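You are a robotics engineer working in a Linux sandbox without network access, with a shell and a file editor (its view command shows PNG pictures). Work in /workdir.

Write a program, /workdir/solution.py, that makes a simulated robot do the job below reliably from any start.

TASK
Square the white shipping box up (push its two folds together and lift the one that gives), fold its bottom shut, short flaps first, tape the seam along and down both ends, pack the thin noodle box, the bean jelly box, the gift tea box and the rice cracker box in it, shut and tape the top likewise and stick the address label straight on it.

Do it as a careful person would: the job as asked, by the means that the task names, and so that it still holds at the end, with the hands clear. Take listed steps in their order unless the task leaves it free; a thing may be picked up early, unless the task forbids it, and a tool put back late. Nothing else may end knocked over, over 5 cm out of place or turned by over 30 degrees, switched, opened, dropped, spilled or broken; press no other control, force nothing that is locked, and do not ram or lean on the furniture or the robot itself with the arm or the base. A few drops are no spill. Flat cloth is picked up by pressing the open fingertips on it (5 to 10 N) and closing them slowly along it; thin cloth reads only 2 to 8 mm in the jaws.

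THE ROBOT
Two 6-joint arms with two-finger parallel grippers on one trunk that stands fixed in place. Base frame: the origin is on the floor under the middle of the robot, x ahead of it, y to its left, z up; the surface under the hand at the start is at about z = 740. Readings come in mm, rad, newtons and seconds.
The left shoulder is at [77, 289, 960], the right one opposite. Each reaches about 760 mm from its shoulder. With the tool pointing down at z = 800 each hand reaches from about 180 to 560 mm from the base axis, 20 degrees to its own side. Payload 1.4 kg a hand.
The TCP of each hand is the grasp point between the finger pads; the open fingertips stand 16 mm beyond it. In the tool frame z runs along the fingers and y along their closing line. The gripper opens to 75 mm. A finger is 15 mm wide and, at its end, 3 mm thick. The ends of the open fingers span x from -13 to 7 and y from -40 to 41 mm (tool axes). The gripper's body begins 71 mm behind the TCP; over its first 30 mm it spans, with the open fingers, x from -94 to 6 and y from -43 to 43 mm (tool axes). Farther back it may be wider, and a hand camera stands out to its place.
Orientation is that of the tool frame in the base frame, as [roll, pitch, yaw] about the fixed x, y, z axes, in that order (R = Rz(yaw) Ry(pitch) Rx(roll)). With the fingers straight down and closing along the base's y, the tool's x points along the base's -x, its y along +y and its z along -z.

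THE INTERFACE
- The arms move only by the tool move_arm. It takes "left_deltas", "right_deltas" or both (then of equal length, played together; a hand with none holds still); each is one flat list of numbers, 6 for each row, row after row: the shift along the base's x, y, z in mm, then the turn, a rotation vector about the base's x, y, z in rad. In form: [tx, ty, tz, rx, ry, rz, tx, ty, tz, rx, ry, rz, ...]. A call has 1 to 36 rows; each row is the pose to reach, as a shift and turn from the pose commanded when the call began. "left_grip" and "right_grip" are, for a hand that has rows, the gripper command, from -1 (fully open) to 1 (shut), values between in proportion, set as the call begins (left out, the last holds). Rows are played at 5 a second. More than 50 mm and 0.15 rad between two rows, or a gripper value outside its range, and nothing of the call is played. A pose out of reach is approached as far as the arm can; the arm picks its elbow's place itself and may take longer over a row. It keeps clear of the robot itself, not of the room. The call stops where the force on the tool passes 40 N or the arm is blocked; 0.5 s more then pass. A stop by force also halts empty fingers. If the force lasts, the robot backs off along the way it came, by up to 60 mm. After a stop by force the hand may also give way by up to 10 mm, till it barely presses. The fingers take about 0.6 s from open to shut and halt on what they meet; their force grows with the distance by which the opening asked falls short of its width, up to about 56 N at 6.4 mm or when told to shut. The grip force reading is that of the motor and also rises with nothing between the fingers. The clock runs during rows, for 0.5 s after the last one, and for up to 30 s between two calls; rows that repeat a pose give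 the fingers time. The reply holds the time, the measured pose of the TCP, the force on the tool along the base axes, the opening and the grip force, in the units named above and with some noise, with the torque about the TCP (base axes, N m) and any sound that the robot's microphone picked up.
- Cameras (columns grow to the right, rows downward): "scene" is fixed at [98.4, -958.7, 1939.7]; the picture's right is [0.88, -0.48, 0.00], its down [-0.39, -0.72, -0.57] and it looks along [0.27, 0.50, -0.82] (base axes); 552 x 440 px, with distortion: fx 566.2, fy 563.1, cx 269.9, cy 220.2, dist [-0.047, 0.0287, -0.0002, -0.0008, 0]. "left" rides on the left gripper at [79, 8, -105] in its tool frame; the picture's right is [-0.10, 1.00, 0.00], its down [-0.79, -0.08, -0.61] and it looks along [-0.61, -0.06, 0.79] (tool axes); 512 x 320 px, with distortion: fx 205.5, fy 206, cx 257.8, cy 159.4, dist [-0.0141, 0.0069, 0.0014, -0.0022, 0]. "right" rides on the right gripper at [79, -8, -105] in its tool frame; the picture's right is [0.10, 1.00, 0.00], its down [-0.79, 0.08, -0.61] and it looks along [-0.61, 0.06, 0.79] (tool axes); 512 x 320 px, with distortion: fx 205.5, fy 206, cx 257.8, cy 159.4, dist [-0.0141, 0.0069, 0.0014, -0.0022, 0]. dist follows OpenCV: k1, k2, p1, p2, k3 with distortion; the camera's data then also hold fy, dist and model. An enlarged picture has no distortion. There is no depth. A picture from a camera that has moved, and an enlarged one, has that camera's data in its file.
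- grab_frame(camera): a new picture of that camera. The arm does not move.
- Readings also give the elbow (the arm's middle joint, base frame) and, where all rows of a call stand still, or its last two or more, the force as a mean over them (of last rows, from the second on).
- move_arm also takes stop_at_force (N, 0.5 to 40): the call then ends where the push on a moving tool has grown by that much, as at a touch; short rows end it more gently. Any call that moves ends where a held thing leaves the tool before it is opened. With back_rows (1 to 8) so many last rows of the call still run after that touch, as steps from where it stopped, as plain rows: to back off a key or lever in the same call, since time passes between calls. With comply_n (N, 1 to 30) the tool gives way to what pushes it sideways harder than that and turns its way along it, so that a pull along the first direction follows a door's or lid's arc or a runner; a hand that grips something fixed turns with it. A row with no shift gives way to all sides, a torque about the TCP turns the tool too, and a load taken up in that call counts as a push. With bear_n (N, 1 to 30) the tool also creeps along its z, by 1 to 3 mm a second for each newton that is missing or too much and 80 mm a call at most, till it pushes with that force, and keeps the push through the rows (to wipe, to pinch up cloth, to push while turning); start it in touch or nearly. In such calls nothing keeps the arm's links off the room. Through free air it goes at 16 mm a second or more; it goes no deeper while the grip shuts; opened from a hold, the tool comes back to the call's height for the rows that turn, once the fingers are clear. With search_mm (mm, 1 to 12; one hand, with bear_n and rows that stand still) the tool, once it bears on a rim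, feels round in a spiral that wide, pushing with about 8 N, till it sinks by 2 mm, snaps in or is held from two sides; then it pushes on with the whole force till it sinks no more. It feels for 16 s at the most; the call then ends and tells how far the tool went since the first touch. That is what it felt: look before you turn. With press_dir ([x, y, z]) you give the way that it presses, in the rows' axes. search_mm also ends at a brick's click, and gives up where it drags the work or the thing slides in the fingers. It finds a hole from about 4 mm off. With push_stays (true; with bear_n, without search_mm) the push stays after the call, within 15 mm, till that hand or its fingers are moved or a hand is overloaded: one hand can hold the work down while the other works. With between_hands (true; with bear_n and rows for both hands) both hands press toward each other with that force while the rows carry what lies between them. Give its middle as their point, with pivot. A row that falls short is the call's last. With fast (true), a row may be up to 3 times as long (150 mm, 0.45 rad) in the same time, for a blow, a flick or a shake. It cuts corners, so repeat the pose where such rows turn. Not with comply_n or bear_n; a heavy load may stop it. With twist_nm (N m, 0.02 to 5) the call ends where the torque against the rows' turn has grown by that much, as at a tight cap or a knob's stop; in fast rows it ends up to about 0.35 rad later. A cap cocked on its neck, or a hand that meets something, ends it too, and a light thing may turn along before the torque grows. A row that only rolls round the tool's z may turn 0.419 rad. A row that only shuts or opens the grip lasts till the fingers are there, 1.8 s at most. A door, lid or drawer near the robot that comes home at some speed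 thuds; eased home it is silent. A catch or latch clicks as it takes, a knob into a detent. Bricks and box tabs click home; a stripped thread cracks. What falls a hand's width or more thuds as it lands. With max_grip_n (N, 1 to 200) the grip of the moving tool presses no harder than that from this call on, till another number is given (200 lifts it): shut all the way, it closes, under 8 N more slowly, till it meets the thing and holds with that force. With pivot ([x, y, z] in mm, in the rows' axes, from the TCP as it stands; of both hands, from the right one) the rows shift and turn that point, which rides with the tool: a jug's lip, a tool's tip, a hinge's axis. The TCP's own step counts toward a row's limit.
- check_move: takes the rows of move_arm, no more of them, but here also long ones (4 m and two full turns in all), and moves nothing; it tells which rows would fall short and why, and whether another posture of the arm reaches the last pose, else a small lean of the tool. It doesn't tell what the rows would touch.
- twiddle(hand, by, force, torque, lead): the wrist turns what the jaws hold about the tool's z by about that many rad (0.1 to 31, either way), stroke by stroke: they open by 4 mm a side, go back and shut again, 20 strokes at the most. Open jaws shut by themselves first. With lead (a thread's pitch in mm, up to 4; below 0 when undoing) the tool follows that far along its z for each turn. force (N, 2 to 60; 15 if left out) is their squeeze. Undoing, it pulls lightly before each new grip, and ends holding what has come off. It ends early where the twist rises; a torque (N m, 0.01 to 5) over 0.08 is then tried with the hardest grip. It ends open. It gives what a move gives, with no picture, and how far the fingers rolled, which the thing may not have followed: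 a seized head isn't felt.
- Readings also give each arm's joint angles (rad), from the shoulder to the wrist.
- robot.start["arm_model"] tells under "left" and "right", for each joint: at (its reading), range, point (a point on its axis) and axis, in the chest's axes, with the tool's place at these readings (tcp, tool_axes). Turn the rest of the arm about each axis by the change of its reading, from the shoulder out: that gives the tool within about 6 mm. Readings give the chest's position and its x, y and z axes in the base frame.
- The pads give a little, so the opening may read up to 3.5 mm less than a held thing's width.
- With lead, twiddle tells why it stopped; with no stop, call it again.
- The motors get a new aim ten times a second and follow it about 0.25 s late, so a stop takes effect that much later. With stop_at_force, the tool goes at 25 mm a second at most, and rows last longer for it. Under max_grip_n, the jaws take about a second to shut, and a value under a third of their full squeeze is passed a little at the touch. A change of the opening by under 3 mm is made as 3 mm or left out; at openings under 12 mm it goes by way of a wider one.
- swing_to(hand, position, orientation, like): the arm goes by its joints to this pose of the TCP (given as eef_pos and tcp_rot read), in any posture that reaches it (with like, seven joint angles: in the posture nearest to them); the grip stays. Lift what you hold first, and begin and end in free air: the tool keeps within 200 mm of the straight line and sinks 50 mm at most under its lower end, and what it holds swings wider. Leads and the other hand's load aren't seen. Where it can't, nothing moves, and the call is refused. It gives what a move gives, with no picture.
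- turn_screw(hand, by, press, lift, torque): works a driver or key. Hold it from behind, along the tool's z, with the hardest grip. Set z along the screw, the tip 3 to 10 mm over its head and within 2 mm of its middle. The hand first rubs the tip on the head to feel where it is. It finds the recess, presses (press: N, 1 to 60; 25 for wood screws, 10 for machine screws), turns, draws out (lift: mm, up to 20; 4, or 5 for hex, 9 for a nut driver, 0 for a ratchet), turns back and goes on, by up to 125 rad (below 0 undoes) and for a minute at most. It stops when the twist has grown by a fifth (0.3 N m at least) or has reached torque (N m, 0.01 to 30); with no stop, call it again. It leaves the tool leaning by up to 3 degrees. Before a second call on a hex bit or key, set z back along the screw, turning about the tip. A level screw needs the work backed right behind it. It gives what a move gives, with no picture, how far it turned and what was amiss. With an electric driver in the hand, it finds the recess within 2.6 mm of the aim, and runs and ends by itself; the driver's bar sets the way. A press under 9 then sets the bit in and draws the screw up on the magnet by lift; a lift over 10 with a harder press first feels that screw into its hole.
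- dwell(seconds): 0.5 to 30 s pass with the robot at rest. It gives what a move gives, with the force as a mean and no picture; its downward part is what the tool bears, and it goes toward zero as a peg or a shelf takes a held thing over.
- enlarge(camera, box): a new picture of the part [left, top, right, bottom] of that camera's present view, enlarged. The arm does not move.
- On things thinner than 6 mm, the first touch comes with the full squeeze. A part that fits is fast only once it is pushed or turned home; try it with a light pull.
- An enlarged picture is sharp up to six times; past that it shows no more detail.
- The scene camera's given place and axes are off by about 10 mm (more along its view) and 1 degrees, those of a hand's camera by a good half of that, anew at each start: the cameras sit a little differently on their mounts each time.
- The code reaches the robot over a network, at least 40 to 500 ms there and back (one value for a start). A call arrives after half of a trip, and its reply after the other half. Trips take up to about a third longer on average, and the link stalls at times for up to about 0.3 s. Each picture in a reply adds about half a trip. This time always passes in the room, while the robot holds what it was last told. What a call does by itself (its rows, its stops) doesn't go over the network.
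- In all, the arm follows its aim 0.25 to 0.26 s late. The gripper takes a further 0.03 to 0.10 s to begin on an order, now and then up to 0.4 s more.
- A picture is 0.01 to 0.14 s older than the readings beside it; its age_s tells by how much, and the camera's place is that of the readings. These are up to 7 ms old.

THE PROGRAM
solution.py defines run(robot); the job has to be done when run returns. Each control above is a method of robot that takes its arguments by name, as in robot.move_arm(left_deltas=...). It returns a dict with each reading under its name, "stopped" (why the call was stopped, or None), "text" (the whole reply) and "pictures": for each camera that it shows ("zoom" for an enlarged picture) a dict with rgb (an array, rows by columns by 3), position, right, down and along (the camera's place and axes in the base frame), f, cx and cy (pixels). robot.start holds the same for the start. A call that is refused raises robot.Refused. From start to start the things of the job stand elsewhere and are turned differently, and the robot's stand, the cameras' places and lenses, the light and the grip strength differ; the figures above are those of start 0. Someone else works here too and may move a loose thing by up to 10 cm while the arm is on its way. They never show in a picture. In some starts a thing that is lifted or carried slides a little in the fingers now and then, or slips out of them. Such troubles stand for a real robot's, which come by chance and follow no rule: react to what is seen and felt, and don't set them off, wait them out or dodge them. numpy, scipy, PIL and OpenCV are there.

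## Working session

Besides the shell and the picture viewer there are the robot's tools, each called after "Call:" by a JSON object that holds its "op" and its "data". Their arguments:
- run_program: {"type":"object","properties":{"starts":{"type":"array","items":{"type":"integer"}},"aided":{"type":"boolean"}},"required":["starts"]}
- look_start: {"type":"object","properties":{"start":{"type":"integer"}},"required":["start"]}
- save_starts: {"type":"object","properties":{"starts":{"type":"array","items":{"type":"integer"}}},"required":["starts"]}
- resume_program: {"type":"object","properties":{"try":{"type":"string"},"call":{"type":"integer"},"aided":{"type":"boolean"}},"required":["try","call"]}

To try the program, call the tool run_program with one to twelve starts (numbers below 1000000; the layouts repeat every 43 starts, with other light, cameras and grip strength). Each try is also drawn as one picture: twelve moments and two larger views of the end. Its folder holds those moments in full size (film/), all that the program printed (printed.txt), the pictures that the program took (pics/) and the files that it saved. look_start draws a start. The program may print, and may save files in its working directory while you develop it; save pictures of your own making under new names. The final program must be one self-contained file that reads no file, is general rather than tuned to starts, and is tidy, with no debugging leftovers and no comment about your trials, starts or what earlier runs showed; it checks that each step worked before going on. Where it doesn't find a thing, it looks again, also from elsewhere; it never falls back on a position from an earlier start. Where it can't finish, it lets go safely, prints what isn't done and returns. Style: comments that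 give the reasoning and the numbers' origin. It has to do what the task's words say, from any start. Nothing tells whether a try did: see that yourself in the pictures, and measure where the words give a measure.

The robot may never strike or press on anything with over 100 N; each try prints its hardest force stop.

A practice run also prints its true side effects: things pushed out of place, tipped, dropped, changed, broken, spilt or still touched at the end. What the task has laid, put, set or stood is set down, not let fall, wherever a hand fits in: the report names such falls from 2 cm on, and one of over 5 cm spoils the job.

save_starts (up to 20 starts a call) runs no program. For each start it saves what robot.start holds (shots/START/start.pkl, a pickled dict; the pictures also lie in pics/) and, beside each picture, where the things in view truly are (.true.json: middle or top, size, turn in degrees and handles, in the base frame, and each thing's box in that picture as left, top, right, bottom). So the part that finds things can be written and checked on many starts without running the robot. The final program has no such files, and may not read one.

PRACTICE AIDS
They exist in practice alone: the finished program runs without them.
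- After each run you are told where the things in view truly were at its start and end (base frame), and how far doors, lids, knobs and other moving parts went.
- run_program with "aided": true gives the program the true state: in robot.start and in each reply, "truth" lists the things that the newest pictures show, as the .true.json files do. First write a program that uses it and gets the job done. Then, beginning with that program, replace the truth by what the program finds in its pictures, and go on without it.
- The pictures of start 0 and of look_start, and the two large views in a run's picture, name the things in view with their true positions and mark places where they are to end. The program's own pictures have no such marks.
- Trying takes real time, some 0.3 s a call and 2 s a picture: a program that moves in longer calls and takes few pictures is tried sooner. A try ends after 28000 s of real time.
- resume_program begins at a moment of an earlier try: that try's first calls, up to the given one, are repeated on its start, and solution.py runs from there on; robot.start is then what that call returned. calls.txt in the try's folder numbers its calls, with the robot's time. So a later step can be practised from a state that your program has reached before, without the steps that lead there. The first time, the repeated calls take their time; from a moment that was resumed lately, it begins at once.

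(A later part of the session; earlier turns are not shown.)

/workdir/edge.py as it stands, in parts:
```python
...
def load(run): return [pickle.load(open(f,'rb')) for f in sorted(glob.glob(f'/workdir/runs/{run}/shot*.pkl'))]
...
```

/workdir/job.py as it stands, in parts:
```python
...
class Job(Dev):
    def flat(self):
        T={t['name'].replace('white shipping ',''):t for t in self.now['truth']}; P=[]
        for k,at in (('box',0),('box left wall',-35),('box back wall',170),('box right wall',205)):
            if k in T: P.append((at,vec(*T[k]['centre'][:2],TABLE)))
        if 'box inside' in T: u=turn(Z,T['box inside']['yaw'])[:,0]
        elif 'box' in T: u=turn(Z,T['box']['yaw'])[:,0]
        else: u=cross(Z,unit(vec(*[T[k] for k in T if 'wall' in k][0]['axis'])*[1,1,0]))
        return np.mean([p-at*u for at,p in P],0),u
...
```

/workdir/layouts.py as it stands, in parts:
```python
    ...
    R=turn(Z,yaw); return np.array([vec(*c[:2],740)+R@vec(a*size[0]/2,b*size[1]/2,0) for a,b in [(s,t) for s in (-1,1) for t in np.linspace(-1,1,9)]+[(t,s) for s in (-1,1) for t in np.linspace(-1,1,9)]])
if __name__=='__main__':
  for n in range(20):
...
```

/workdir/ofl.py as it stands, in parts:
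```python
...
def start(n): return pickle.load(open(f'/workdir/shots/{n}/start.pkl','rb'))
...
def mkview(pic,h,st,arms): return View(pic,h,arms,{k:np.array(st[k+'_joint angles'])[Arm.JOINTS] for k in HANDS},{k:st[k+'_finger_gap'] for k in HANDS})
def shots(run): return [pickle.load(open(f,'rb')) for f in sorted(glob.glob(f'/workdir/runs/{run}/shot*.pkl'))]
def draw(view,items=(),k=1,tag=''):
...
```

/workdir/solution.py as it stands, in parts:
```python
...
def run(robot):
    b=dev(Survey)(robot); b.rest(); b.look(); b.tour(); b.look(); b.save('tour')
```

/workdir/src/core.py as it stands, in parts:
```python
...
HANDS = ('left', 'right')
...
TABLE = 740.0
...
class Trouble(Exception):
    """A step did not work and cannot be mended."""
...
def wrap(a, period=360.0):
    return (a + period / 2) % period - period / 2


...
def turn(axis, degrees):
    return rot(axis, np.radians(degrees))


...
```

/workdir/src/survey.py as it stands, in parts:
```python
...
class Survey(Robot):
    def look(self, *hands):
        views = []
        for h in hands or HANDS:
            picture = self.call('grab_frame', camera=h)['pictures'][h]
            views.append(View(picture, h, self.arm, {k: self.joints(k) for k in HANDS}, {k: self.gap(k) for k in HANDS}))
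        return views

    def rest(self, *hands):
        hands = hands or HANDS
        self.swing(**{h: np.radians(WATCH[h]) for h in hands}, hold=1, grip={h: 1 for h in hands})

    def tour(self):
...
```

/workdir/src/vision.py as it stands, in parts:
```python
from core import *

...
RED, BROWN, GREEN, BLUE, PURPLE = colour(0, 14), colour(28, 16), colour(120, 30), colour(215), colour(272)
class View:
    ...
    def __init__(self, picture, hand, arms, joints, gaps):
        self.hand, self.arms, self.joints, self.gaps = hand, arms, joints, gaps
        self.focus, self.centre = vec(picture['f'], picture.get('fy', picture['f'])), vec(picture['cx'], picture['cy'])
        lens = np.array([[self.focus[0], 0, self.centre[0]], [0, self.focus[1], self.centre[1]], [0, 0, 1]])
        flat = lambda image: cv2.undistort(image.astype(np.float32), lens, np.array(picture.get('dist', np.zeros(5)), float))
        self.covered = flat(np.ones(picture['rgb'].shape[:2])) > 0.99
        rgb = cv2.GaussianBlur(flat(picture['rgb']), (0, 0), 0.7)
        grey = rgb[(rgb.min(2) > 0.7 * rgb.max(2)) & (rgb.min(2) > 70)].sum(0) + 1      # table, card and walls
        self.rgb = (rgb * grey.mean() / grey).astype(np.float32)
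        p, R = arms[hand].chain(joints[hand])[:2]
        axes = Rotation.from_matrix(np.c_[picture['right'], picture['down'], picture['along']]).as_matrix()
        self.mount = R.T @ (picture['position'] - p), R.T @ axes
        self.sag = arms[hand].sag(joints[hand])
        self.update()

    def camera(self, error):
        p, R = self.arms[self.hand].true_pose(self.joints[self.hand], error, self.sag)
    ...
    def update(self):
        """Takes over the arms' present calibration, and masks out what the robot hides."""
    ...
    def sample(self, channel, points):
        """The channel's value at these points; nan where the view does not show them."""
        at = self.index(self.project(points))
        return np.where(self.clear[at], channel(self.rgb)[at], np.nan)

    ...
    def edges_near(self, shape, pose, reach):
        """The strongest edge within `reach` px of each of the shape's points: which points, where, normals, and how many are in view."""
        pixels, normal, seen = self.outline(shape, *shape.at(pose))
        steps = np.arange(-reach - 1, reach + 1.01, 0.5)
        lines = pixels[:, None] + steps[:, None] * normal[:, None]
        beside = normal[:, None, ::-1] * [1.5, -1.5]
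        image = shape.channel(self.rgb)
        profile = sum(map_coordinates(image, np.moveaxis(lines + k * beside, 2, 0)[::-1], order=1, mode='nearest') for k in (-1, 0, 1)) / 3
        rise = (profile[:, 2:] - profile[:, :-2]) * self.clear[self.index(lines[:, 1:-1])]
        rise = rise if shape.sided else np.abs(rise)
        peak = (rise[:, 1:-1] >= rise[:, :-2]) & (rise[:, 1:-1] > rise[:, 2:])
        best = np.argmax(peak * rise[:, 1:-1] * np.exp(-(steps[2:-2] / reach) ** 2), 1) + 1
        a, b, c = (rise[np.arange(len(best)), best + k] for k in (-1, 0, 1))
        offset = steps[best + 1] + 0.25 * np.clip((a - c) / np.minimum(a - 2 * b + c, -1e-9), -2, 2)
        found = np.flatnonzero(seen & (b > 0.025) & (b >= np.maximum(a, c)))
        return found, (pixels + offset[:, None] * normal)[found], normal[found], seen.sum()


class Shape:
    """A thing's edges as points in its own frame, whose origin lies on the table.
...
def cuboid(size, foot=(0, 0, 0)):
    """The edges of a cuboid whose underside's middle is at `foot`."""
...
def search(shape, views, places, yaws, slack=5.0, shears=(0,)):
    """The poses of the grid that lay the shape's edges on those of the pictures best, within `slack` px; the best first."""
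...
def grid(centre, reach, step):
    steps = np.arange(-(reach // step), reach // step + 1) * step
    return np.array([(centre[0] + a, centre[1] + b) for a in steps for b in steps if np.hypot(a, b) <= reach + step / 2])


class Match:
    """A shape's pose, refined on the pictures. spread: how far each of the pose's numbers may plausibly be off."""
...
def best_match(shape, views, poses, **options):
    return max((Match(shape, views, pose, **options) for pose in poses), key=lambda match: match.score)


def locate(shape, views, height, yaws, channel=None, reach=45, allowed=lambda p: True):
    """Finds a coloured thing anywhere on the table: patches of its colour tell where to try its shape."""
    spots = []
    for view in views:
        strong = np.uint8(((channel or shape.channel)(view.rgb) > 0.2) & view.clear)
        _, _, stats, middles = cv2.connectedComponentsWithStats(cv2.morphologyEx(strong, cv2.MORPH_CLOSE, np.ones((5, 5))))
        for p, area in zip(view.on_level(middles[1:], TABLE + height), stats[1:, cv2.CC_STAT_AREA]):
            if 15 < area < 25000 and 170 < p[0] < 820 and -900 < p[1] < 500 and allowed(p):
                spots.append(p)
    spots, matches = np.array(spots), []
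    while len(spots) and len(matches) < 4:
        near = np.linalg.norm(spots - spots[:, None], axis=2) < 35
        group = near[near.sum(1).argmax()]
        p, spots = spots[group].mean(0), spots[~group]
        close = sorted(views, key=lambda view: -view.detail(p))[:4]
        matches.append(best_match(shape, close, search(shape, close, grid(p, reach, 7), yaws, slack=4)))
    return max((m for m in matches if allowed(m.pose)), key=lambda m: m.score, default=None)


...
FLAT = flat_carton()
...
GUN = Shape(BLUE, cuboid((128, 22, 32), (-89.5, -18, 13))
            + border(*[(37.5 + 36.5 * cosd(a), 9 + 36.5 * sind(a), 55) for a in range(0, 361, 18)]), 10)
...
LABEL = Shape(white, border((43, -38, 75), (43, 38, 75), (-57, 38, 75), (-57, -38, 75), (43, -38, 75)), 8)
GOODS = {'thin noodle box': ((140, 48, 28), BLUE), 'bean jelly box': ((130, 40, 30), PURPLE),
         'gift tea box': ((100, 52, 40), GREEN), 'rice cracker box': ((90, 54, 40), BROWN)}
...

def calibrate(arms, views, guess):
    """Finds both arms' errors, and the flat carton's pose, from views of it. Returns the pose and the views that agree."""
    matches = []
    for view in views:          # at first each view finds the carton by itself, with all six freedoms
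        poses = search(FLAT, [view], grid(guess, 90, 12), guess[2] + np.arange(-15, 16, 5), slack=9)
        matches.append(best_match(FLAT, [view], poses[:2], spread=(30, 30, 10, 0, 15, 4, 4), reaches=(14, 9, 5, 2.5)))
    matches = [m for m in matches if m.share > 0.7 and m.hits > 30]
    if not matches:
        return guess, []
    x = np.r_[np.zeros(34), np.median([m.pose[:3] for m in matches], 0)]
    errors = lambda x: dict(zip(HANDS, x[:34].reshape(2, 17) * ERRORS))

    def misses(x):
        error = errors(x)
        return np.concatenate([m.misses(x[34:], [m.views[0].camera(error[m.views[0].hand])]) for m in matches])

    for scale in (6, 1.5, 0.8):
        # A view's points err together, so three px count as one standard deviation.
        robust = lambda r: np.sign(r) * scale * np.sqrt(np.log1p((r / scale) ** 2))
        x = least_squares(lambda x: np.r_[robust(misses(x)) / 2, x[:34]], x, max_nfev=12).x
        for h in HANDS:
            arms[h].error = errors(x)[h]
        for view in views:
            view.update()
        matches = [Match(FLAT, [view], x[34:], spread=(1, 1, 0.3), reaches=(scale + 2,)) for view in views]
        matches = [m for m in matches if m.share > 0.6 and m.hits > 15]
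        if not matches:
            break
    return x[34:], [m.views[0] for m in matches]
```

Call:
{"op": "run_program", "data": {"starts": [0,7,9,14,4,11], "aided": true}}

```text
start 0: the program ran to its end; ended at 96 s after 55 calls; force stops 0; side effects: none; picture: runs/064_start0/film.png
truly, at the start (base frame, mm): white shipping box middle [407.0, -203.0, 742.0], turned -99.0 degrees; thin noodle box middle [559.0, 148.0, 754.0], turned -15.0 degrees; white shipping box inside top [363.0, -196.0, 828.0], turned -99.0 degrees; bean jelly box middle [393.0, -26.0, 755.0], turned -8.0 degrees; gift tea box middle [407.0, 55.0, 760.0], turned -1.0 degrees; rice cracker box middle [396.0, 154.0, 760.0], turned -90.0 degrees; address label middle [597.0, -10.0, 815.0], turned -67.0 degrees; white shipping box left bottom flap middle [324.0, -154.0, 749.0], turned to 0.0 degrees (shut 90.0, open 0.0); white shipping box front bottom flap middle [315.0, -188.0, 742.0], turned to 0.0 degrees (shut 90.0, open 0.0); white shipping box left wall middle [413.0, -168.0, 749.0], turned to 2.0 degrees (shut 90.0, open 0.0); white shipping box back bottom flap middle [287.0, -355.0, 752.0], turned to 0.0 degrees (shut 90.0, open 0.0); white shipping box back wall middle [380.0, -371.0, 752.0], turned to 178.0 degrees (shut 90.0, open 0.0); white shipping box left top flap middle [502.0, -183.0, 749.0], turned to 0.0 degrees (shut 90.0, open 0.0); white shipping box front top flap middle [500.0, -218.0, 742.0], turned to 0.0 degrees (shut 90.0, open 0.0); white shipping box right bottom flap middle [285.0, -391.0, 745.0], turned to -0.0 degrees (shut 90.0, open 0.0); white shipping box right wall middle [374.0, -405.0, 745.0], turned to 2.0 degrees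 (shut 90.0, open 0.0)
truly, at the end (base frame, mm): white shipping box middle [407.0, -203.0, 742.0], turned -99.0 degrees; thin noodle box middle [559.0, 148.0, 754.0], turned -15.0 degrees; white shipping box inside top [363.0, -196.0, 828.0], turned -99.0 degrees; bean jelly box middle [393.0, -26.0, 755.0], turned -8.0 degrees; gift tea box middle [407.0, 55.0, 760.0], turned -1.0 degrees; rice cracker box middle [396.0, 154.0, 760.0], turned -90.0 degrees; address label middle [597.0, -10.0, 815.0], turned -67.0 degrees; blue tape gun middle [460.0, -657.0, 769.0], turned 2.0 degrees; white shipping box right top flap middle [463.0, -420.0, 745.0], turned to -0.0 degrees (shut 90.0, open 0.0); white shipping box back wall middle [380.0, -371.0, 752.0], turned to 178.0 degrees (shut 90.0, open 0.0); white shipping box right bottom flap middle [285.0, -391.0, 745.0], turned to -0.0 degrees (shut 90.0, open 0.0); white shipping box back top flap middle [472.0, -386.0, 752.0], turned to 0.0 degrees (shut 90.0, open 0.0); white shipping box back bottom flap middle [287.0, -355.0, 752.0], turned to 0.0 degrees (shut 90.0, open 0.0)
truly, parts that move: white shipping box left bottom flap turns from 90 (shut) to 0 (open) degrees: 0 at the start, 0 to 0 on the way, 0 at the end; white shipping box front bottom flap turns from 90 (shut) to 0 (open) degrees: 0 at the start, 0 to 0 on the way, 0 at the end; white shipping box left wall turns from 90 (shut) to 0 (open) degrees: 2 at the start, 2 to 2 on the way, 2 at the end; white shipping box back bottom flap turns from 90 (shut) to 0 (open) degrees: 0 at the start, 0 to 0 on the way, 0 at the end; white shipping box back wall turns from 90 (shut) to 0 (open) degrees: 178 at the start, 178 to 178 on the way, 178 at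 the end; white shipping box left top flap turns from 90 (shut) to 0 (open) degrees: 0 at the start, 0 to 0 on the way, 0 at the end; white shipping box front top flap turns from 90 (shut) to 0 (open) degrees: 0 at the start, 0 to 0 on the way, 0 at the end; white shipping box right bottom flap turns from 90 (shut) to 0 (open) degrees: -0 at the start, -0 to -0 on the way, -0 at the end

start 7: the program ran to its end; ended at 91 s after 55 calls; force stops 0; side effects: none; picture: runs/064_start7/film.png
truly, at the start (base frame, mm): white shipping box middle [457.0, -307.0, 742.0], turned -68.0 degrees; thin noodle box middle [522.0, 159.0, 754.0], turned -94.0 degrees; white shipping box inside top [416.0, -324.0, 828.0], turned -68.0 degrees; bean jelly box middle [450.0, -38.0, 755.0], turned 62.0 degrees; gift tea box middle [414.0, 150.0, 760.0], turned -7.0 degrees; rice cracker box middle [359.0, 34.0, 760.0], turned -89.0 degrees; address label middle [617.0, -22.0, 815.0], turned -90.0 degrees; white shipping box left bottom flap middle [361.0, -308.0, 749.0], turned to 0.0 degrees (shut 90.0, open 0.0); white shipping box front bottom flap middle [370.0, -342.0, 742.0], turned to 0.0 degrees (shut 90.0, open 0.0); white shipping box left wall middle [444.0, -275.0, 749.0], turned to 2.0 degrees (shut 90.0, open 0.0); white shipping box left top flap middle [528.0, -241.0, 749.0], turned to 0.0 degrees (shut 90.0, open 0.0); white shipping box front top flap middle [544.0, -273.0, 742.0], turned to 0.0 degrees (shut 90.0, open 0.0); white shipping box back bottom flap middle [433.0, -500.0, 752.0], turned to 0.0 degrees (shut 90.0, open 0.0); white shipping box back wall middle [520.0, -465.0, 752.0], turned to 178.0 degrees (shut 90.0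, open 0.0); white shipping box back top flap middle [607.0, -430.0, 752.0], turned to 0.0 degrees (shut 90.0, open 0.0)
truly, at the end (base frame, mm): white shipping box middle [457.0, -307.0, 742.0], turned -68.0 degrees; thin noodle box middle [522.0, 159.0, 754.0], turned -94.0 degrees; white shipping box inside top [416.0, -324.0, 828.0], turned -68.0 degrees; bean jelly box middle [450.0, -38.0, 755.0], turned 62.0 degrees; gift tea box middle [414.0, 150.0, 760.0], turned -7.0 degrees; rice cracker box middle [359.0, 34.0, 760.0], turned -89.0 degrees; address label middle [617.0, -22.0, 815.0], turned -90.0 degrees; white shipping box back bottom flap middle [433.0, -500.0, 752.0], turned to 0.0 degrees (shut 90.0, open 0.0); blue tape gun middle [519.0, -696.0, 769.0], turned 27.0 degrees; white shipping box back wall middle [520.0, -465.0, 752.0], turned to 178.0 degrees (shut 90.0, open 0.0); white shipping box front bottom flap middle [370.0, -342.0, 742.0], turned to 0.0 degrees (shut 90.0, open 0.0); white shipping box left bottom flap middle [361.0, -308.0, 749.0], turned to 0.0 degrees (shut 90.0, open 0.0); white shipping box back top flap middle [607.0, -430.0, 752.0], turned to 0.0 degrees (shut 90.0, open 0.0); white shipping box left wall middle [444.0, -275.0, 749.0], turned to 2.0 degrees (shut 90.0, open 0.0)
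truly, parts that move: white shipping box left bottom flap turns from 90 (shut) to 0 (open) degrees: 0 at the start, 0 to 0 on the way, 0 at the end; white shipping box front bottom flap turns from 90 (shut) to 0 (open) degrees: 0 at the start, 0 to 0 on the way, 0 at the end; white shipping box left wall turns from 90 (shut) to 0 (open) degrees: 2 at the start, 2 to 2 on the way, 2 at the end; white shipping box left top flap turns from 90 (shut) to 0 (open) degrees: 0 at the start, 0 to 0 on the way, 0 at the end; white shipping box front top flap turns from 90 (shut) to 0 (open) degrees: 0 at the start, 0 to 0 on the way, 0 at the end; white shipping box back bottom flap turns from 90 (shut) to 0 (open) degrees: 0 at the start, 0 to 0 on the way, 0 at the end; white shipping box back wall turns from 90 (shut) to 0 (open) degrees: 178 at the start, 178 to 178 on the way, 178 at the end; white shipping box back top flap turns from 90 (shut) to 0 (open) degrees: 0 at the start, 0 to 0 on the way, 0 at the end

start 9: the program ran to its end; ended at 99 s after 55 calls; force stops 0; side effects: none; picture: runs/064_start9/film.png
truly, at the start (base frame, mm): thin noodle box middle [551.0, 170.0, 754.0], turned -151.0 degrees; white shipping box inside top [370.0, -297.0, 828.0], turned -59.0 degrees; bean jelly box middle [376.0, -35.0, 755.0], turned -1.0 degrees; gift tea box middle [414.0, 69.0, 760.0], turned -98.0 degrees; rice cracker box middle [425.0, 187.0, 760.0], turned 93.0 degrees; address label middle [575.0, 29.0, 815.0], turned -121.0 degrees; white shipping box left bottom flap middle [313.0, -291.0, 749.0], turned to 0.0 degrees (shut 90.0, open 0.0); white shipping box left wall middle [391.0, -244.0, 749.0], turned to 2.0 degrees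 (shut 90.0, open 0.0); white shipping box front bottom flap middle [328.0, -323.0, 742.0], turned to 0.0 degrees (shut 90.0, open 0.0); white shipping box left top flap middle [468.0, -198.0, 749.0], turned to 0.0 degrees (shut 90.0, open 0.0); white shipping box front top flap middle [489.0, -226.0, 742.0], turned to 0.0 degrees (shut 90.0, open 0.0); white shipping box back bottom flap middle [415.0, -469.0, 752.0], turned to 0.0 degrees (shut 90.0, open 0.0); white shipping box back wall middle [496.0, -420.0, 752.0], turned to 178.0 degrees (shut 90.0, open 0.0); white shipping box right bottom flap middle [437.0, -497.0, 745.0], turned to -0.0 degrees (shut 90.0, open 0.0); white shipping box back top flap middle [576.0, -372.0, 752.0], turned to 0.0 degrees (shut 90.0, open 0.0); label feeder middle [597.0, 16.0, 777.0], turned -121.0 degrees
truly, at the end (base frame, mm): white shipping box middle [409.0, -275.0, 742.0], turned -59.0 degrees; thin noodle box middle [551.0, 170.0, 754.0], turned -151.0 degrees; white shipping box inside top [370.0, -297.0, 828.0], turned -59.0 degrees; bean jelly box middle [376.0, -35.0, 755.0], turned -1.0 degrees; gift tea box middle [414.0, 69.0, 760.0], turned -98.0 degrees; rice cracker box middle [425.0, 187.0, 760.0], turned 93.0 degrees; address label middle [575.0, 29.0, 815.0], turned -121.0 degrees; white shipping box back bottom flap middle [415.0, -469.0, 752.0], turned to 0.0 degrees (shut 90.0, open 0.0); white shipping box right bottom flap middle [437.0, -497.0, 745.0], turned to -0.0 degrees (shut 90.0, open 0.0); white shipping box back wall middle [496.0, -420.0, 752.0], turned to 178.0 degrees (shut 90.0, open 0.0); blue tape gun middle [531.0, -660.0, 769.0], turned -3.0 degrees; white shipping box front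 bottom flap middle [328.0, -323.0, 742.0], turned to 0.0 degrees (shut 90.0, open 0.0); white shipping box left bottom flap middle [313.0, -291.0, 749.0], turned to 0.0 degrees (shut 90.0, open 0.0); white shipping box back top flap middle [576.0, -372.0, 752.0], turned to 0.0 degrees (shut 90.0, open 0.0); white shipping box left wall middle [391.0, -244.0, 749.0], turned to 2.0 degrees (shut 90.0, open 0.0)
truly, parts that move: white shipping box left bottom flap turns from 90 (shut) to 0 (open) degrees: 0 at the start, 0 to 0 on the way, 0 at the end; white shipping box left wall turns from 90 (shut) to 0 (open) degrees: 2 at the start, 2 to 2 on the way, 2 at the end; white shipping box front bottom flap turns from 90 (shut) to 0 (open) degrees: 0 at the start, 0 to 0 on the way, 0 at the end; white shipping box left top flap turns from 90 (shut) to 0 (open) degrees: 0 at the start, 0 to 0 on the way, 0 at the end; white shipping box front top flap turns from 90 (shut) to 0 (open) degrees: 0 at the start, 0 to 0 on the way, 0 at the end; white shipping box back bottom flap turns from 90 (shut) to 0 (open) degrees: 0 at the start, 0 to 0 on the way, 0 at the end; white shipping box back wall turns from 90 (shut) to 0 (open) degrees: 178 at the start, 178 to 178 on the way, 178 at the end; white shipping box right bottom flap turns from 90 (shut) to 0 (open) degrees: -0 at the start, -0 to -0 on the way, -0 at the end

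start 14: the program ran to its end; ended at 111 s after 55 calls; force stops 0; side effects: none; picture: runs/064_start14/film.png
truly, at the start (base frame, mm): thin noodle box middle [431.0, 194.0, 754.0], turned -46.0 degrees; white shipping box inside top [429.0, -257.0, 828.0], turned -73.0 degrees; bean jelly box middle [429.0, -35.0, 755.0], turned 17.0 degrees; gift tea box middle [476.0, 62.0, 760.0], turned 159.0 degrees; rice cracker box middle [596.0, 232.0, 760.0], turned -65.0 degrees; address label middle [678.0, -18.0, 815.0], turned -63.0 degrees; white shipping box left bottom flap middle [376.0, -237.0, 749.0], turned to 0.0 degrees (shut 90.0, open 0.0); white shipping box front bottom flap middle [382.0, -272.0, 742.0], turned to 0.0 degrees (shut 90.0, open 0.0); white shipping box left wall middle [461.0, -211.0, 749.0], turned to 2.0 degrees (shut 90.0, open 0.0); white shipping box left top flap middle [547.0, -184.0, 749.0], turned to 0.0 degrees (shut 90.0, open 0.0); white shipping box front top flap middle [562.0, -216.0, 742.0], turned to 0.0 degrees (shut 90.0, open 0.0); white shipping box back bottom flap middle [433.0, -434.0, 752.0], turned to 0.0 degrees (shut 90.0, open 0.0); white shipping box back wall middle [522.0, -406.0, 752.0], turned to 178.0 degrees (shut 90.0, open 0.0)
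truly, at the end (base frame, mm): white shipping box middle [472.0, -244.0, 742.0], turned -73.0 degrees; thin noodle box middle [431.0, 194.0, 754.0], turned -46.0 degrees; white shipping box inside top [429.0, -257.0, 828.0], turned -73.0 degrees; bean jelly box middle [429.0, -35.0, 755.0], turned 17.0 degrees; gift tea box middle [476.0, 62.0, 760.0], turned 159.0 degrees; rice cracker box middle [596.0, 232.0, 760.0], turned -65.0 degrees; address label middle [678.0, -18.0, 815.0], turned -63.0 degrees; white shipping box right bottom flap middle [447.0, -467.0, 745.0], turned to -0.0 degrees (shut 90.0, open 0.0); white shipping box back bottom flap middle [433.0, -434.0, 752.0], turned to 0.0 degrees (shut 90.0, open 0.0); blue tape gun middle [526.0, -670.0, 769.0], turned 1.0 degrees; white shipping box back wall middle [522.0, -406.0, 752.0], turned to 178.0 degrees (shut 90.0, open 0.0); white shipping box front bottom flap middle [382.0, -272.0, 742.0], turned to 0.0 degrees (shut 90.0, open 0.0); white shipping box back top flap middle [612.0, -378.0, 752.0], turned to 0.0 degrees (shut 90.0, open 0.0); white shipping box left bottom flap middle [376.0, -237.0, 749.0], turned to 0.0 degrees (shut 90.0, open 0.0)
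truly, parts that move: white shipping box left bottom flap turns from 90 (shut) to 0 (open) degrees: 0 at the start, 0 to 0 on the way, 0 at the end; white shipping box front bottom flap turns from 90 (shut) to 0 (open) degrees: 0 at the start, 0 to 0 on the way, 0 at the end; white shipping box left wall turns from 90 (shut) to 0 (open) degrees: 2 at the start, 2 to 2 on the way, 2 at the end; white shipping box left top flap turns from 90 (shut) to 0 (open) degrees: 0 at the start, 0 to 0 on the way, 0 at the end; white shipping box front top flap turns from 90 (shut) to 0 (open) degrees: 0 at the start, 0 to 0 on the way, 0 at the end; white shipping box back bottom flap turns from 90 (shut) to 0 (open) degrees: 0 at the start, 0 to 0 on the way, 0 at the end; white shipping box back wall turns from 90 (shut) to 0 (open) degrees: 178 at the start, 178 to 178 on the way, 178 at the end; white shipping box back top flap turns from 90 (shut) to 0 (open) degrees: 0 at the start, 0 to 0 on the way, 0 at the end

start 4: the program ran to its end; ended at 92 s after 55 calls; force stops 0; side effects: none; picture: runs/064_start4/film.png
truly, at the start (base frame, mm): white shipping box middle [461.0, -236.0, 742.0], turned -78.0 degrees; thin noodle box middle [654.0, 105.0, 754.0], turned 172.0 degrees; white shipping box inside top [417.0, -245.0, 828.0], turned -78.0 degrees; bean jelly box middle [566.0, 243.0, 755.0], turned -169.0 degrees; gift tea box middle [514.0, -11.0, 760.0], turned -47.0 degrees; rice cracker box middle [389.0, -20.0, 760.0], turned 130.0 degrees; address label middle [675.0, -54.0, 815.0], turned -74.0 degrees; white shipping box left bottom flap middle [365.0, -220.0, 749.0], turned to 0.0 degrees (shut 90.0, open 0.0); white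 shipping box front bottom flap middle [369.0, -255.0, 742.0], turned to 0.0 degrees (shut 90.0, open 0.0); white shipping box left wall middle [453.0, -201.0, 749.0], turned to 2.0 degrees (shut 90.0, open 0.0); white shipping box left top flap middle [541.0, -183.0, 749.0], turned to 0.0 degrees (shut 90.0, open 0.0); white shipping box front top flap middle [552.0, -216.0, 742.0], turned to 0.0 degrees (shut 90.0, open 0.0); white shipping box back bottom flap middle [404.0, -421.0, 752.0], turned to 0.0 degrees (shut 90.0, open 0.0); white shipping box back wall middle [496.0, -402.0, 752.0], turned to 178.0 degrees (shut 90.0, open 0.0); label feeder middle [700.0, -47.0, 777.0], turned -74.0 degrees
truly, at the end (base frame, mm): white shipping box middle [461.0, -236.0, 742.0], turned -78.0 degrees; thin noodle box middle [654.0, 105.0, 754.0], turned 172.0 degrees; white shipping box inside top [417.0, -245.0, 828.0], turned -78.0 degrees; bean jelly box middle [566.0, 243.0, 755.0], turned -169.0 degrees; gift tea box middle [514.0, -11.0, 760.0], turned -47.0 degrees; rice cracker box middle [389.0, -20.0, 760.0], turned 130.0 degrees; address label middle [675.0, -54.0, 815.0], turned -74.0 degrees; white shipping box back bottom flap middle [404.0, -421.0, 752.0], turned to 0.0 degrees (shut 90.0, open 0.0); blue tape gun middle [537.0, -591.0, 769.0], turned 20.0 degrees; white shipping box back wall middle [496.0, -402.0, 752.0], turned to 178.0 degrees (shut 90.0, open 0.0); white shipping box back top flap middle [588.0, -382.0, 752.0], turned to 0.0 degrees (shut 90.0, open 0.0); white shipping box front bottom flap middle [369.0, -255.0, 742.0], turned to 0.0 degrees (shut 90.0, open 0.0); white shipping box left bottom flap middle [365.0, -220.0,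 749.0], turned to 0.0 degrees (shut 90.0, open 0.0)
truly, parts that move: white shipping box left bottom flap turns from 90 (shut) to 0 (open) degrees: 0 at the start, 0 to 0 on the way, 0 at the end; white shipping box front bottom flap turns from 90 (shut) to 0 (open) degrees: 0 at the start, 0 to 0 on the way, 0 at the end; white shipping box left wall turns from 90 (shut) to 0 (open) degrees: 2 at the start, 2 to 2 on the way, 2 at the end; white shipping box left top flap turns from 90 (shut) to 0 (open) degrees: 0 at the start, 0 to 0 on the way, 0 at the end; white shipping box front top flap turns from 90 (shut) to 0 (open) degrees: 0 at the start, 0 to 0 on the way, 0 at the end; white shipping box back bottom flap turns from 90 (shut) to 0 (open) degrees: 0 at the start, 0 to 0 on the way, 0 at the end; white shipping box back wall turns from 90 (shut) to 0 (open) degrees: 178 at the start, 178 to 178 on the way, 178 at the end; white shipping box back top flap turns from 90 (shut) to 0 (open) degrees: 0 at the start, 0 to 0 on the way, 0 at the end

start 11: the program ran to its end; ended at 96 s after 55 calls; force stops 0; side effects: none; picture: runs/064_start11/film.png
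truly, at the start (base frame, mm): white shipping box middle [307.0, -112.0, 742.0], turned -90.0 degrees; thin noodle box middle [395.0, 262.0, 754.0], turned -92.0 degrees; white shipping box inside top [263.0, -112.0, 828.0], turned -90.0 degrees; bean jelly box middle [299.0, 49.0, 755.0], turned -3.0 degrees; gift tea box middle [325.0, 127.0, 760.0], turned -168.0 degrees; rice cracker box middle [238.0, 310.0, 760.0], turned 134.0 degrees; address label middle [513.0, 44.0, 815.0], turned -78.0 degrees; white shipping box left wall middle [307.0, -77.0, 749.0], turned to 2.0 degrees (shut 90.0, open 0.0); white shipping box left top flap middle [397.0, -77.0, 749.0], turned to 0.0 degrees (shut 90.0, open 0.0); white shipping box front top flap middle [401.0, -112.0, 742.0], turned to 0.0 degrees (shut 90.0, open 0.0); white shipping box left bottom flap middle [217.0, -77.0, 749.0], turned to 0.0 degrees (shut 90.0, open 0.0); white shipping box front bottom flap middle [213.0, -112.0, 742.0], turned to 0.0 degrees (shut 90.0, open 0.0); white shipping box back wall middle [308.0, -282.0, 752.0], turned to 178.0 degrees (shut 90.0, open 0.0); white shipping box back top flap middle [401.0, -282.0, 752.0], turned to 0.0 degrees (shut 90.0, open 0.0); white shipping box back bottom flap middle [214.0, -282.0, 752.0], turned to 0.0 degrees (shut 90.0, open 0.0); white shipping box right wall middle [308.0, -317.0, 745.0], turned to 2.0 degrees (shut 90.0, open 0.0)
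truly, at the end (base frame, mm): thin noodle box middle [395.0, 262.0, 754.0], turned -92.0 degrees; white shipping box inside top [263.0, -112.0, 828.0], turned -90.0 degrees; bean jelly box middle [299.0, 49.0, 755.0], turned -3.0 degrees; gift tea box middle [325.0, 127.0, 760.0], turned -168.0 degrees; rice cracker box middle [238.0, 310.0, 760.0], turned 134.0 degrees; address label middle [513.0, 44.0, 815.0], turned -78.0 degrees; blue tape gun middle [445.0, -567.0, 769.0], turned -1.0 degrees; white shipping box right top flap middle [398.0, -317.0, 745.0], turned to -0.0 degrees (shut 90.0, open 0.0); white shipping box right wall middle [308.0, -317.0, 745.0], turned to 2.0 degrees (shut 90.0, open 0.0); white shipping box back top flap middle [401.0, -282.0, 752.0], turned to 0.0 degrees (shut 90.0, open 0.0); white shipping box back wall middle [308.0, -282.0, 752.0], turned to 178.0 degrees (shut 90.0, open 0.0); white shipping box right bottom flap middle [218.0, -317.0, 745.0], turned to -0.0 degrees (shut 90.0, open 0.0); white shipping box back bottom flap middle [214.0, -282.0, 752.0], turned to 0.0 degrees (shut 90.0, open 0.0)
truly, parts that move: white shipping box left wall turns from 90 (shut) to 0 (open) degrees: 2 at the start, 2 to 2 on the way, 2 at the end; white shipping box left top flap turns from 90 (shut) to 0 (open) degrees: 0 at the start, 0 to 0 on the way, 0 at the end; white shipping box front top flap turns from 90 (shut) to 0 (open) degrees: 0 at the start, 0 to 0 on the way, 0 at the end; white shipping box left bottom flap turns from 90 (shut) to 0 (open) degrees: 0 at the start, 0 to 0 on the way, 0 at the end; white shipping box front bottom flap turns from 90 (shut) to 0 (open) degrees: 0 at the start, 0 to 0 on the way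, 0 at the end; white shipping box back wall turns from 90 (shut) to 0 (open) degrees: 178 at the start, 178 to 178 on the way, 178 at the end; white shipping box back top flap turns from 90 (shut) to 0 (open) degrees: 0 at the start, 0 to 0 on the way, 0 at the end; white shipping box back bottom flap turns from 90 (shut) to 0 (open) degrees: 0 at the start, 0 to 0 on the way, 0 at the end
```

```bash
cd /workdir; ls -d runs/064*; cat runs/064*/log.txt
```

```text
runs/064_start0
runs/064_start11
runs/064_start14
runs/064_start4
runs/064_start7
runs/064_start9
## checkpoint tour call 55 t 94.8
## checkpoint tour call 55 t 95.2
## checkpoint tour call 55 t 109.1
## checkpoint tour call 55 t 91.3
## checkpoint tour call 55 t 90.7
## checkpoint tour call 55 t 97.7
```

```bash
cd /workdir && cat >> src/survey.py <<'E'

    def survey(self):
        """Calibrates the arms on the flat carton and finds everything on the table."""
        self.rest()
        for _ in range(3):                      # again if the carton was moved meanwhile
            views = self.look()
            wide = lambda view: search(FLAT, [view], grid((420, -180), 260, 14), range(-135, -44, 6), slack=9)
            first = max((best_match(FLAT, [view], wide(view), **UNCALIBRATED) for view in views), key=lambda m: m.score)
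            views += self.tour()
            pose, agreed = calibrate(self.arm, views, first.pose[:3])
            if all(sum(view.hand == h for view in agreed) >= 8 for h in HANDS):
                break
        else:
            raise Trouble('the flat carton is not to be seen')
        self.flat = pose
        self.edge = table_edge(views, pose)
        self.gun = self.find_gun(views)
        self.label = self.find_label(views)
        self.goods = {name: self.find_item(name, views) for name in GOODS}

    def find_gun(self, views):
        return locate(GUN, views, 40, range(-60, 91, 8), reach=125, allowed=lambda p: p[1] < -330)

    def find_label(self, views):
        return locate(LABEL, views, 75, range(-60, 61, 8), channel=RED, reach=70, allowed=lambda p: p[0] > 380 and -250 < p[1] < 330)

    def find_item(self, name, views):
        size, channel = GOODS[name]
        return locate(Shape(channel, cuboid(size), 8), views, size[2] / 2, range(0, 180, 12), allowed=lambda p: p[0] > self.edge and p[1] > -330)
E
python3 - <<'E'
s=open('/workdir/src/vision.py').read()
s=s.replace("poses[:2], spread=(30, 30, 10, 0, 15, 4, 4), reaches=(14, 9, 5, 2.5)))","poses[:2], **UNCALIBRATED))")
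s=s.replace('''

def calibrate(''','''UNCALIBRATED = dict(spread=(30, 30, 10, 0, 15, 4, 4), reaches=(14, 9, 5, 2.5))


def calibrate(''')
s+='''

def table_edge(views, flat):
    """The x of the table's near edge, which runs along y: nearer than that, the views show the brown floor."""
    xs = np.arange(120, flat[0], 3.0)
    points = np.array([[(x, y, TABLE) for y in range(-600, 200, 20)] for x in xs])
    brown = np.concatenate([view.sample(BROWN, points) for view in views], 1)
    share = (brown > 0.15).sum(1) / (np.isfinite(brown).sum(1) + 1)
    return xs[share > 0.25].max(initial=xs[0])
'''
open('/workdir/src/vision.py','w').write(s)
E
cat > surv.py <<'E'
from ofl import *
from survey import *
import time
from multiprocessing import Pool
def align(pairs):
    a,b=np.array([p[0] for p in pairs]),np.array([p[1] for p in pairs]); a0,b0=a.mean(0),b.mean(0); A,B=a-a0,b-b0
    th=np.degrees(np.arctan2((A[:,0]*B[:,1]-A[:,1]*B[:,0]).sum(),(A*B).sum())); R=turn(Z,th)[:2,:2]
    return lambda p:(R@(np.array(p[:2])-a0)+b0),th
def one(run):
    n=int(run.split('start')[1]); C=shots(run)[:26]
    class R: start=start(n)
    b=Survey(R); V=[mkview(c,c['cam'],c['state'],b.arm) for c in C]; t=time.time()
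    b.rest=lambda *a:None; b.look=lambda:V[:2]; b.tour=lambda:V[2:]
    b.survey(); T=C[-1]['truth']
    F={'blue tape gun':b.gun,'address label':b.label,**b.goods}
    f,th=align([(T[k]['centre'][:2],m.pose[:2]) for k,m in F.items() if m]+[(T['box']['centre'][:2],b.flat[:2])]*3)
    ag=[sum(Match(FLAT,[v],b.flat,spread=(1,1,.3),reaches=(2.5,)).share>.6 for v in V if v.hand==h) for h in HANDS]
    s=f"{n} t={time.time()-t:.0f} ag={ag} edge={b.edge} th={th:.1f} flat {b.flat[:2]-f(T['box']['centre'])} {b.flat[2]-th-T['box']['yaw']:.1f}"
    for k,m in F.items(): s+=f"\n    {k[:9]:9s} "+(f"{m.pose[:2]-f(T[k]['centre'])} {wrap(m.pose[2]-th-T[k]['yaw']-90*(k[0]=='a'),180):5.1f} {m.hits}/{m.seen}" if m else 'NONE')
    try:
        full=pickle.load(open(f'/tmp/full{n}.pkl','rb'))
        for h in HANDS: e=b.arm[h].error-full[h]; s+=f"\n    d {np.degrees(e[:8])} {e[8:14]} {np.degrees(e[14:])}"
    except FileNotFoundError: pass
    pickle.dump(dict(error={h:b.arm[h].error for h in HANDS},flat=b.flat,edge=b.edge,**{k:m.pose for k,m in F.items() if m}),open(f'/workdir/runs/{run}/survey.pkl','wb'))
    return s
if __name__=='__main__':
    for s in Pool(2).imap(one,[r.split('/')[-1] for r in sorted(glob.glob('/workdir/runs/'+sys.argv[1]+'*'))]): print(s.replace('\n    ',' | ') if len(sys.argv)>2 else s)
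E
mv core.py core_v1.py; sed -i 's/^from core import/from core_v1 import/' dv.py layouts.py off.py; OMP_NUM_THREADS=1 python3 surv.py 064
```

```text
multiprocessing.pool.RemoteTraceback: 
"""
Traceback (most recent call last):
  File "/workdir/surv.py", line 14, in one
    b.survey(); T=C[-1]['truth']
    ~~~~~~~~^^
  File "/workdir/src/survey.py", line 52, in survey
    self.gun = self.find_gun(views)
               ~~~~~~~~~~~~~^^^^^^^
  File "/workdir/src/survey.py", line 57, in find_gun
    return locate(GUN, views, 40, range(-60, 91, 8), reach=125, allowed=lambda p: p[1] < -330)
  File "/workdir/src/vision.py", line 235, in locate
    matches.append(best_match(shape, close, search(shape, close, grid(p, reach, 7), yaws, slack=4)))
                                            ~~~~~~^^^^^^^^^^^^^^^^^^^^^^^^^^^^^^^^^^^^^^^^^^^^^^^^
  File "/workdir/src/vision.py", line 172, in search
    distances = view.edge_distances(shape.channel, shape.sided)
  File "/workdir/src/vision.py", line 91, in edge_distances
    dx, dy = (cv2.Sobel(cv2.GaussianBlur(channel(self.rgb), (0, 0), 0.7), cv2.CV_32F, *d) for d in ((1, 0), (0, 1)))
    ^^^^^^
  File "/workdir/src/vision.py", line 91, in <genexpr>
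    dx, dy = (cv2.Sobel(cv2.GaussianBlur(channel(self.rgb), (0, 0), 0.7), cv2.CV_32F, *d) for d in ((1, 0), (0, 1)))
              ~~~~~~~~~^^^^^^^^^^^^^^^^^^^^^^^^^^^^^^^^^^^^^^^^^^^^^^^^^^^^^^^^^^^^^^^^^^
cv2.error: OpenCV(4.12.0) /io/opencv/modules/imgproc/src/filter.simd.hpp:3096: error: (-213:The function/feature is not implemented) Unsupported combination of buffer format (=6), and destination format (=5) in function 'getLinearColumnFilter'

"""

The above exception was the direct cause of the following exception:

Traceback (most recent call last):
  File "/workdir/surv.py", line 27, in <module>
    for s in Pool(2).imap(one,[r.split('/')[-1] for r in sorted(glob.glob('/workdir/runs/'+sys.argv[1]+'*'))]): print(s.replace('\n    ',' | ') if len(sys.argv)>2 else s)
             ~~~~~~~~~~~~^^^^^^^^^^^^^^^^^^^^^^^^^^^^^^^^^^^^^^^^^^^^^^^^^^^^^^^^^^^^^^^^^^^^^^^^^^^^^^^^^^^^^
cv2.error: OpenCV(4.12.0) /io/opencv/modules/imgproc/src/filter.simd.hpp:3096: error: (-213:The function/feature is not implemented) Unsupported combination of buffer format (=6), and destination format (=5) in function 'getLinearColumnFilter'
```

```bash
cd /workdir && python3 - <<'E'
s=open('/workdir/src/vision.py').read()
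s=s.replace("        self.update()\n\n    def camera","        self.images = {}\n        self.update()\n\n    def image(self, channel):\n        if channel not in self.images:\n            self.images[channel] = np.float32(channel(self.rgb))\n        return self.images[channel]\n\n    def camera")
s=s.replace("channel(self.rgb)[at]","self.image(channel)[at]").replace("cv2.GaussianBlur(channel(self.rgb), (0, 0), 0.7)","cv2.GaussianBlur(self.image(channel), (0, 0), 0.7)").replace("image = shape.channel(self.rgb)","image = self.image(shape.channel)").replace("((channel or shape.channel)(view.rgb) > 0.2)","(view.image(channel or shape.channel) > 0.2)")
open('/workdir/src/vision.py','w').write(s)
E
OMP_NUM_THREADS=1 python3 surv.py 064 2>&1 | tail -50
```

```text
/workdir/src/vision.py:183: RuntimeWarning: overflow encountered in square
  match = np.maximum(1 - (distances[(direction, *view.index(pixels))] / slack) ** 2, 0)
/workdir/src/vision.py:183: RuntimeWarning: overflow encountered in square
  match = np.maximum(1 - (distances[(direction, *view.index(pixels))] / slack) ** 2, 0)
0 t=27 ag=[np.int64(12), np.int64(13)] edge=252.0 th=-0.3 flat [-0.1  1.5] -0.4
    blue tape [-0.   2.8]   0.4 135/205
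    address l [-0.6  0. ]  -0.3 141/176
    thin nood [-0.1  1. ]  -0.2 185/224
    bean jell [-0.3 -1.3]  -0.8 113/172
    gift tea  [-0.4 -3.7]  -0.4 110/151
    rice crac [ 1.7 -3.5]  -2.2 107/139
    d [-0.   0.2 -0.2  0.1 -0.2 -0.3  0.1 -0.1] [-0.3 -0.9  1.2  1.8  0.1  0.1] [ 0.1 -0.  -0.1]
    d [-0.3  0.2 -0.1 -0.1  0.1  0.  -0.   0.1] [ 0.3  0.9  2.2 -0.2 -1.   1.2] [-0.   0.1  0. ]
11 t=27 ag=[np.int64(13), np.int64(13)] edge=153.0 th=-0.5 flat [0.1 0.4] 0.2
    blue tape [0.1 3.1]   0.6 101/153
    address l [ 0.1 -2.4]   0.0 132/176
    thin nood [ 1.4 -0.3]  -0.5 147/178
    bean jell [-0.4 -1.4]   0.8 159/200
    gift tea  [-0.4 -0.6]   0.7 152/155
    rice crac [-1.1  0.5]  -0.6 114/165
14 t=27 ag=[np.int64(11), np.int64(13)] edge=300.0 th=0.3 flat [-0.3  0.2] 0.4
    blue tape [0.6 1.4]   0.2 141/218
    address l [ 0.1 -0.3]  -0.1 98/162
    thin nood [0.6 0.4]  -0.1 165/171
    bean jell [ 0.1 -1.8]  -0.1 146/175
    gift tea  [-0.9  0.8]   0.2 119/169
    rice crac [ 0.5 -0.9]  -1.3 146/172
4 t=26 ag=[np.int64(12), np.int64(13)] edge=291.0 th=-0.3 flat [-1.   0.7] 0.3
    blue tape [0.6 1.4]   1.3 82/129
    address l [ 2.5 -0.7]  -0.8 129/142
    thin nood [-1.1  2.5]   0.1 154/224
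    bean jell [ 1.1 -1.4]   0.7 119/160
    gift tea  [-0.2 -1.5]  -0.3 129/155
    rice crac [ 0.1 -2.3]  -0.6 159/175
7 t=27 ag=[np.int64(12), np.int64(13)] edge=270.0 th=0.8 flat [0.3 0.5] -0.3
    blue tape [-0.7  0.7]   1.1 137/220
    address l [ 1.3 -0.8]  -0.1 127/176
    thin nood [-0.3  1.7]  -0.0 171/204
    bean jell [-0.1 -2.8]   0.5 154/188
    gift tea  [-0.3 -0.2]   1.0 104/129
    rice crac [-0.8 -0.1]   0.0 159/180
    d [-0.1 -0.3  0.3 -0.4 -0.2 -0.2  0.2  0.2] [-0.2 -0.8  1.6  1.5 -0.7  0.7] [-0.  -0.1 -0.1]
    d [-0.2 -0.4  0.4 -0.1  0.1 -0.1 -0.1  0.2] [ 0.2  0.8  0.9  0.4 -0.4  1.1] [ 0. -0.  0.]
9 t=27 ag=[np.int64(12), np.int64(13)] edge=258.0 th=0.3 flat [-0.6  0.3] -0.1
    blue tape [0.9 0.8]  -0.2 159/216
    address l [ 0. -1.]  -0.0 121/175
    thin nood [1.  0.2]  -0.1 145/216
    bean jell [ 0.2 -1.9]   0.2 164/179
    gift tea  [-0.7  1.3]   0.2 128/176
    rice crac [ 0.3 -0.2]   0.2 116/130
```

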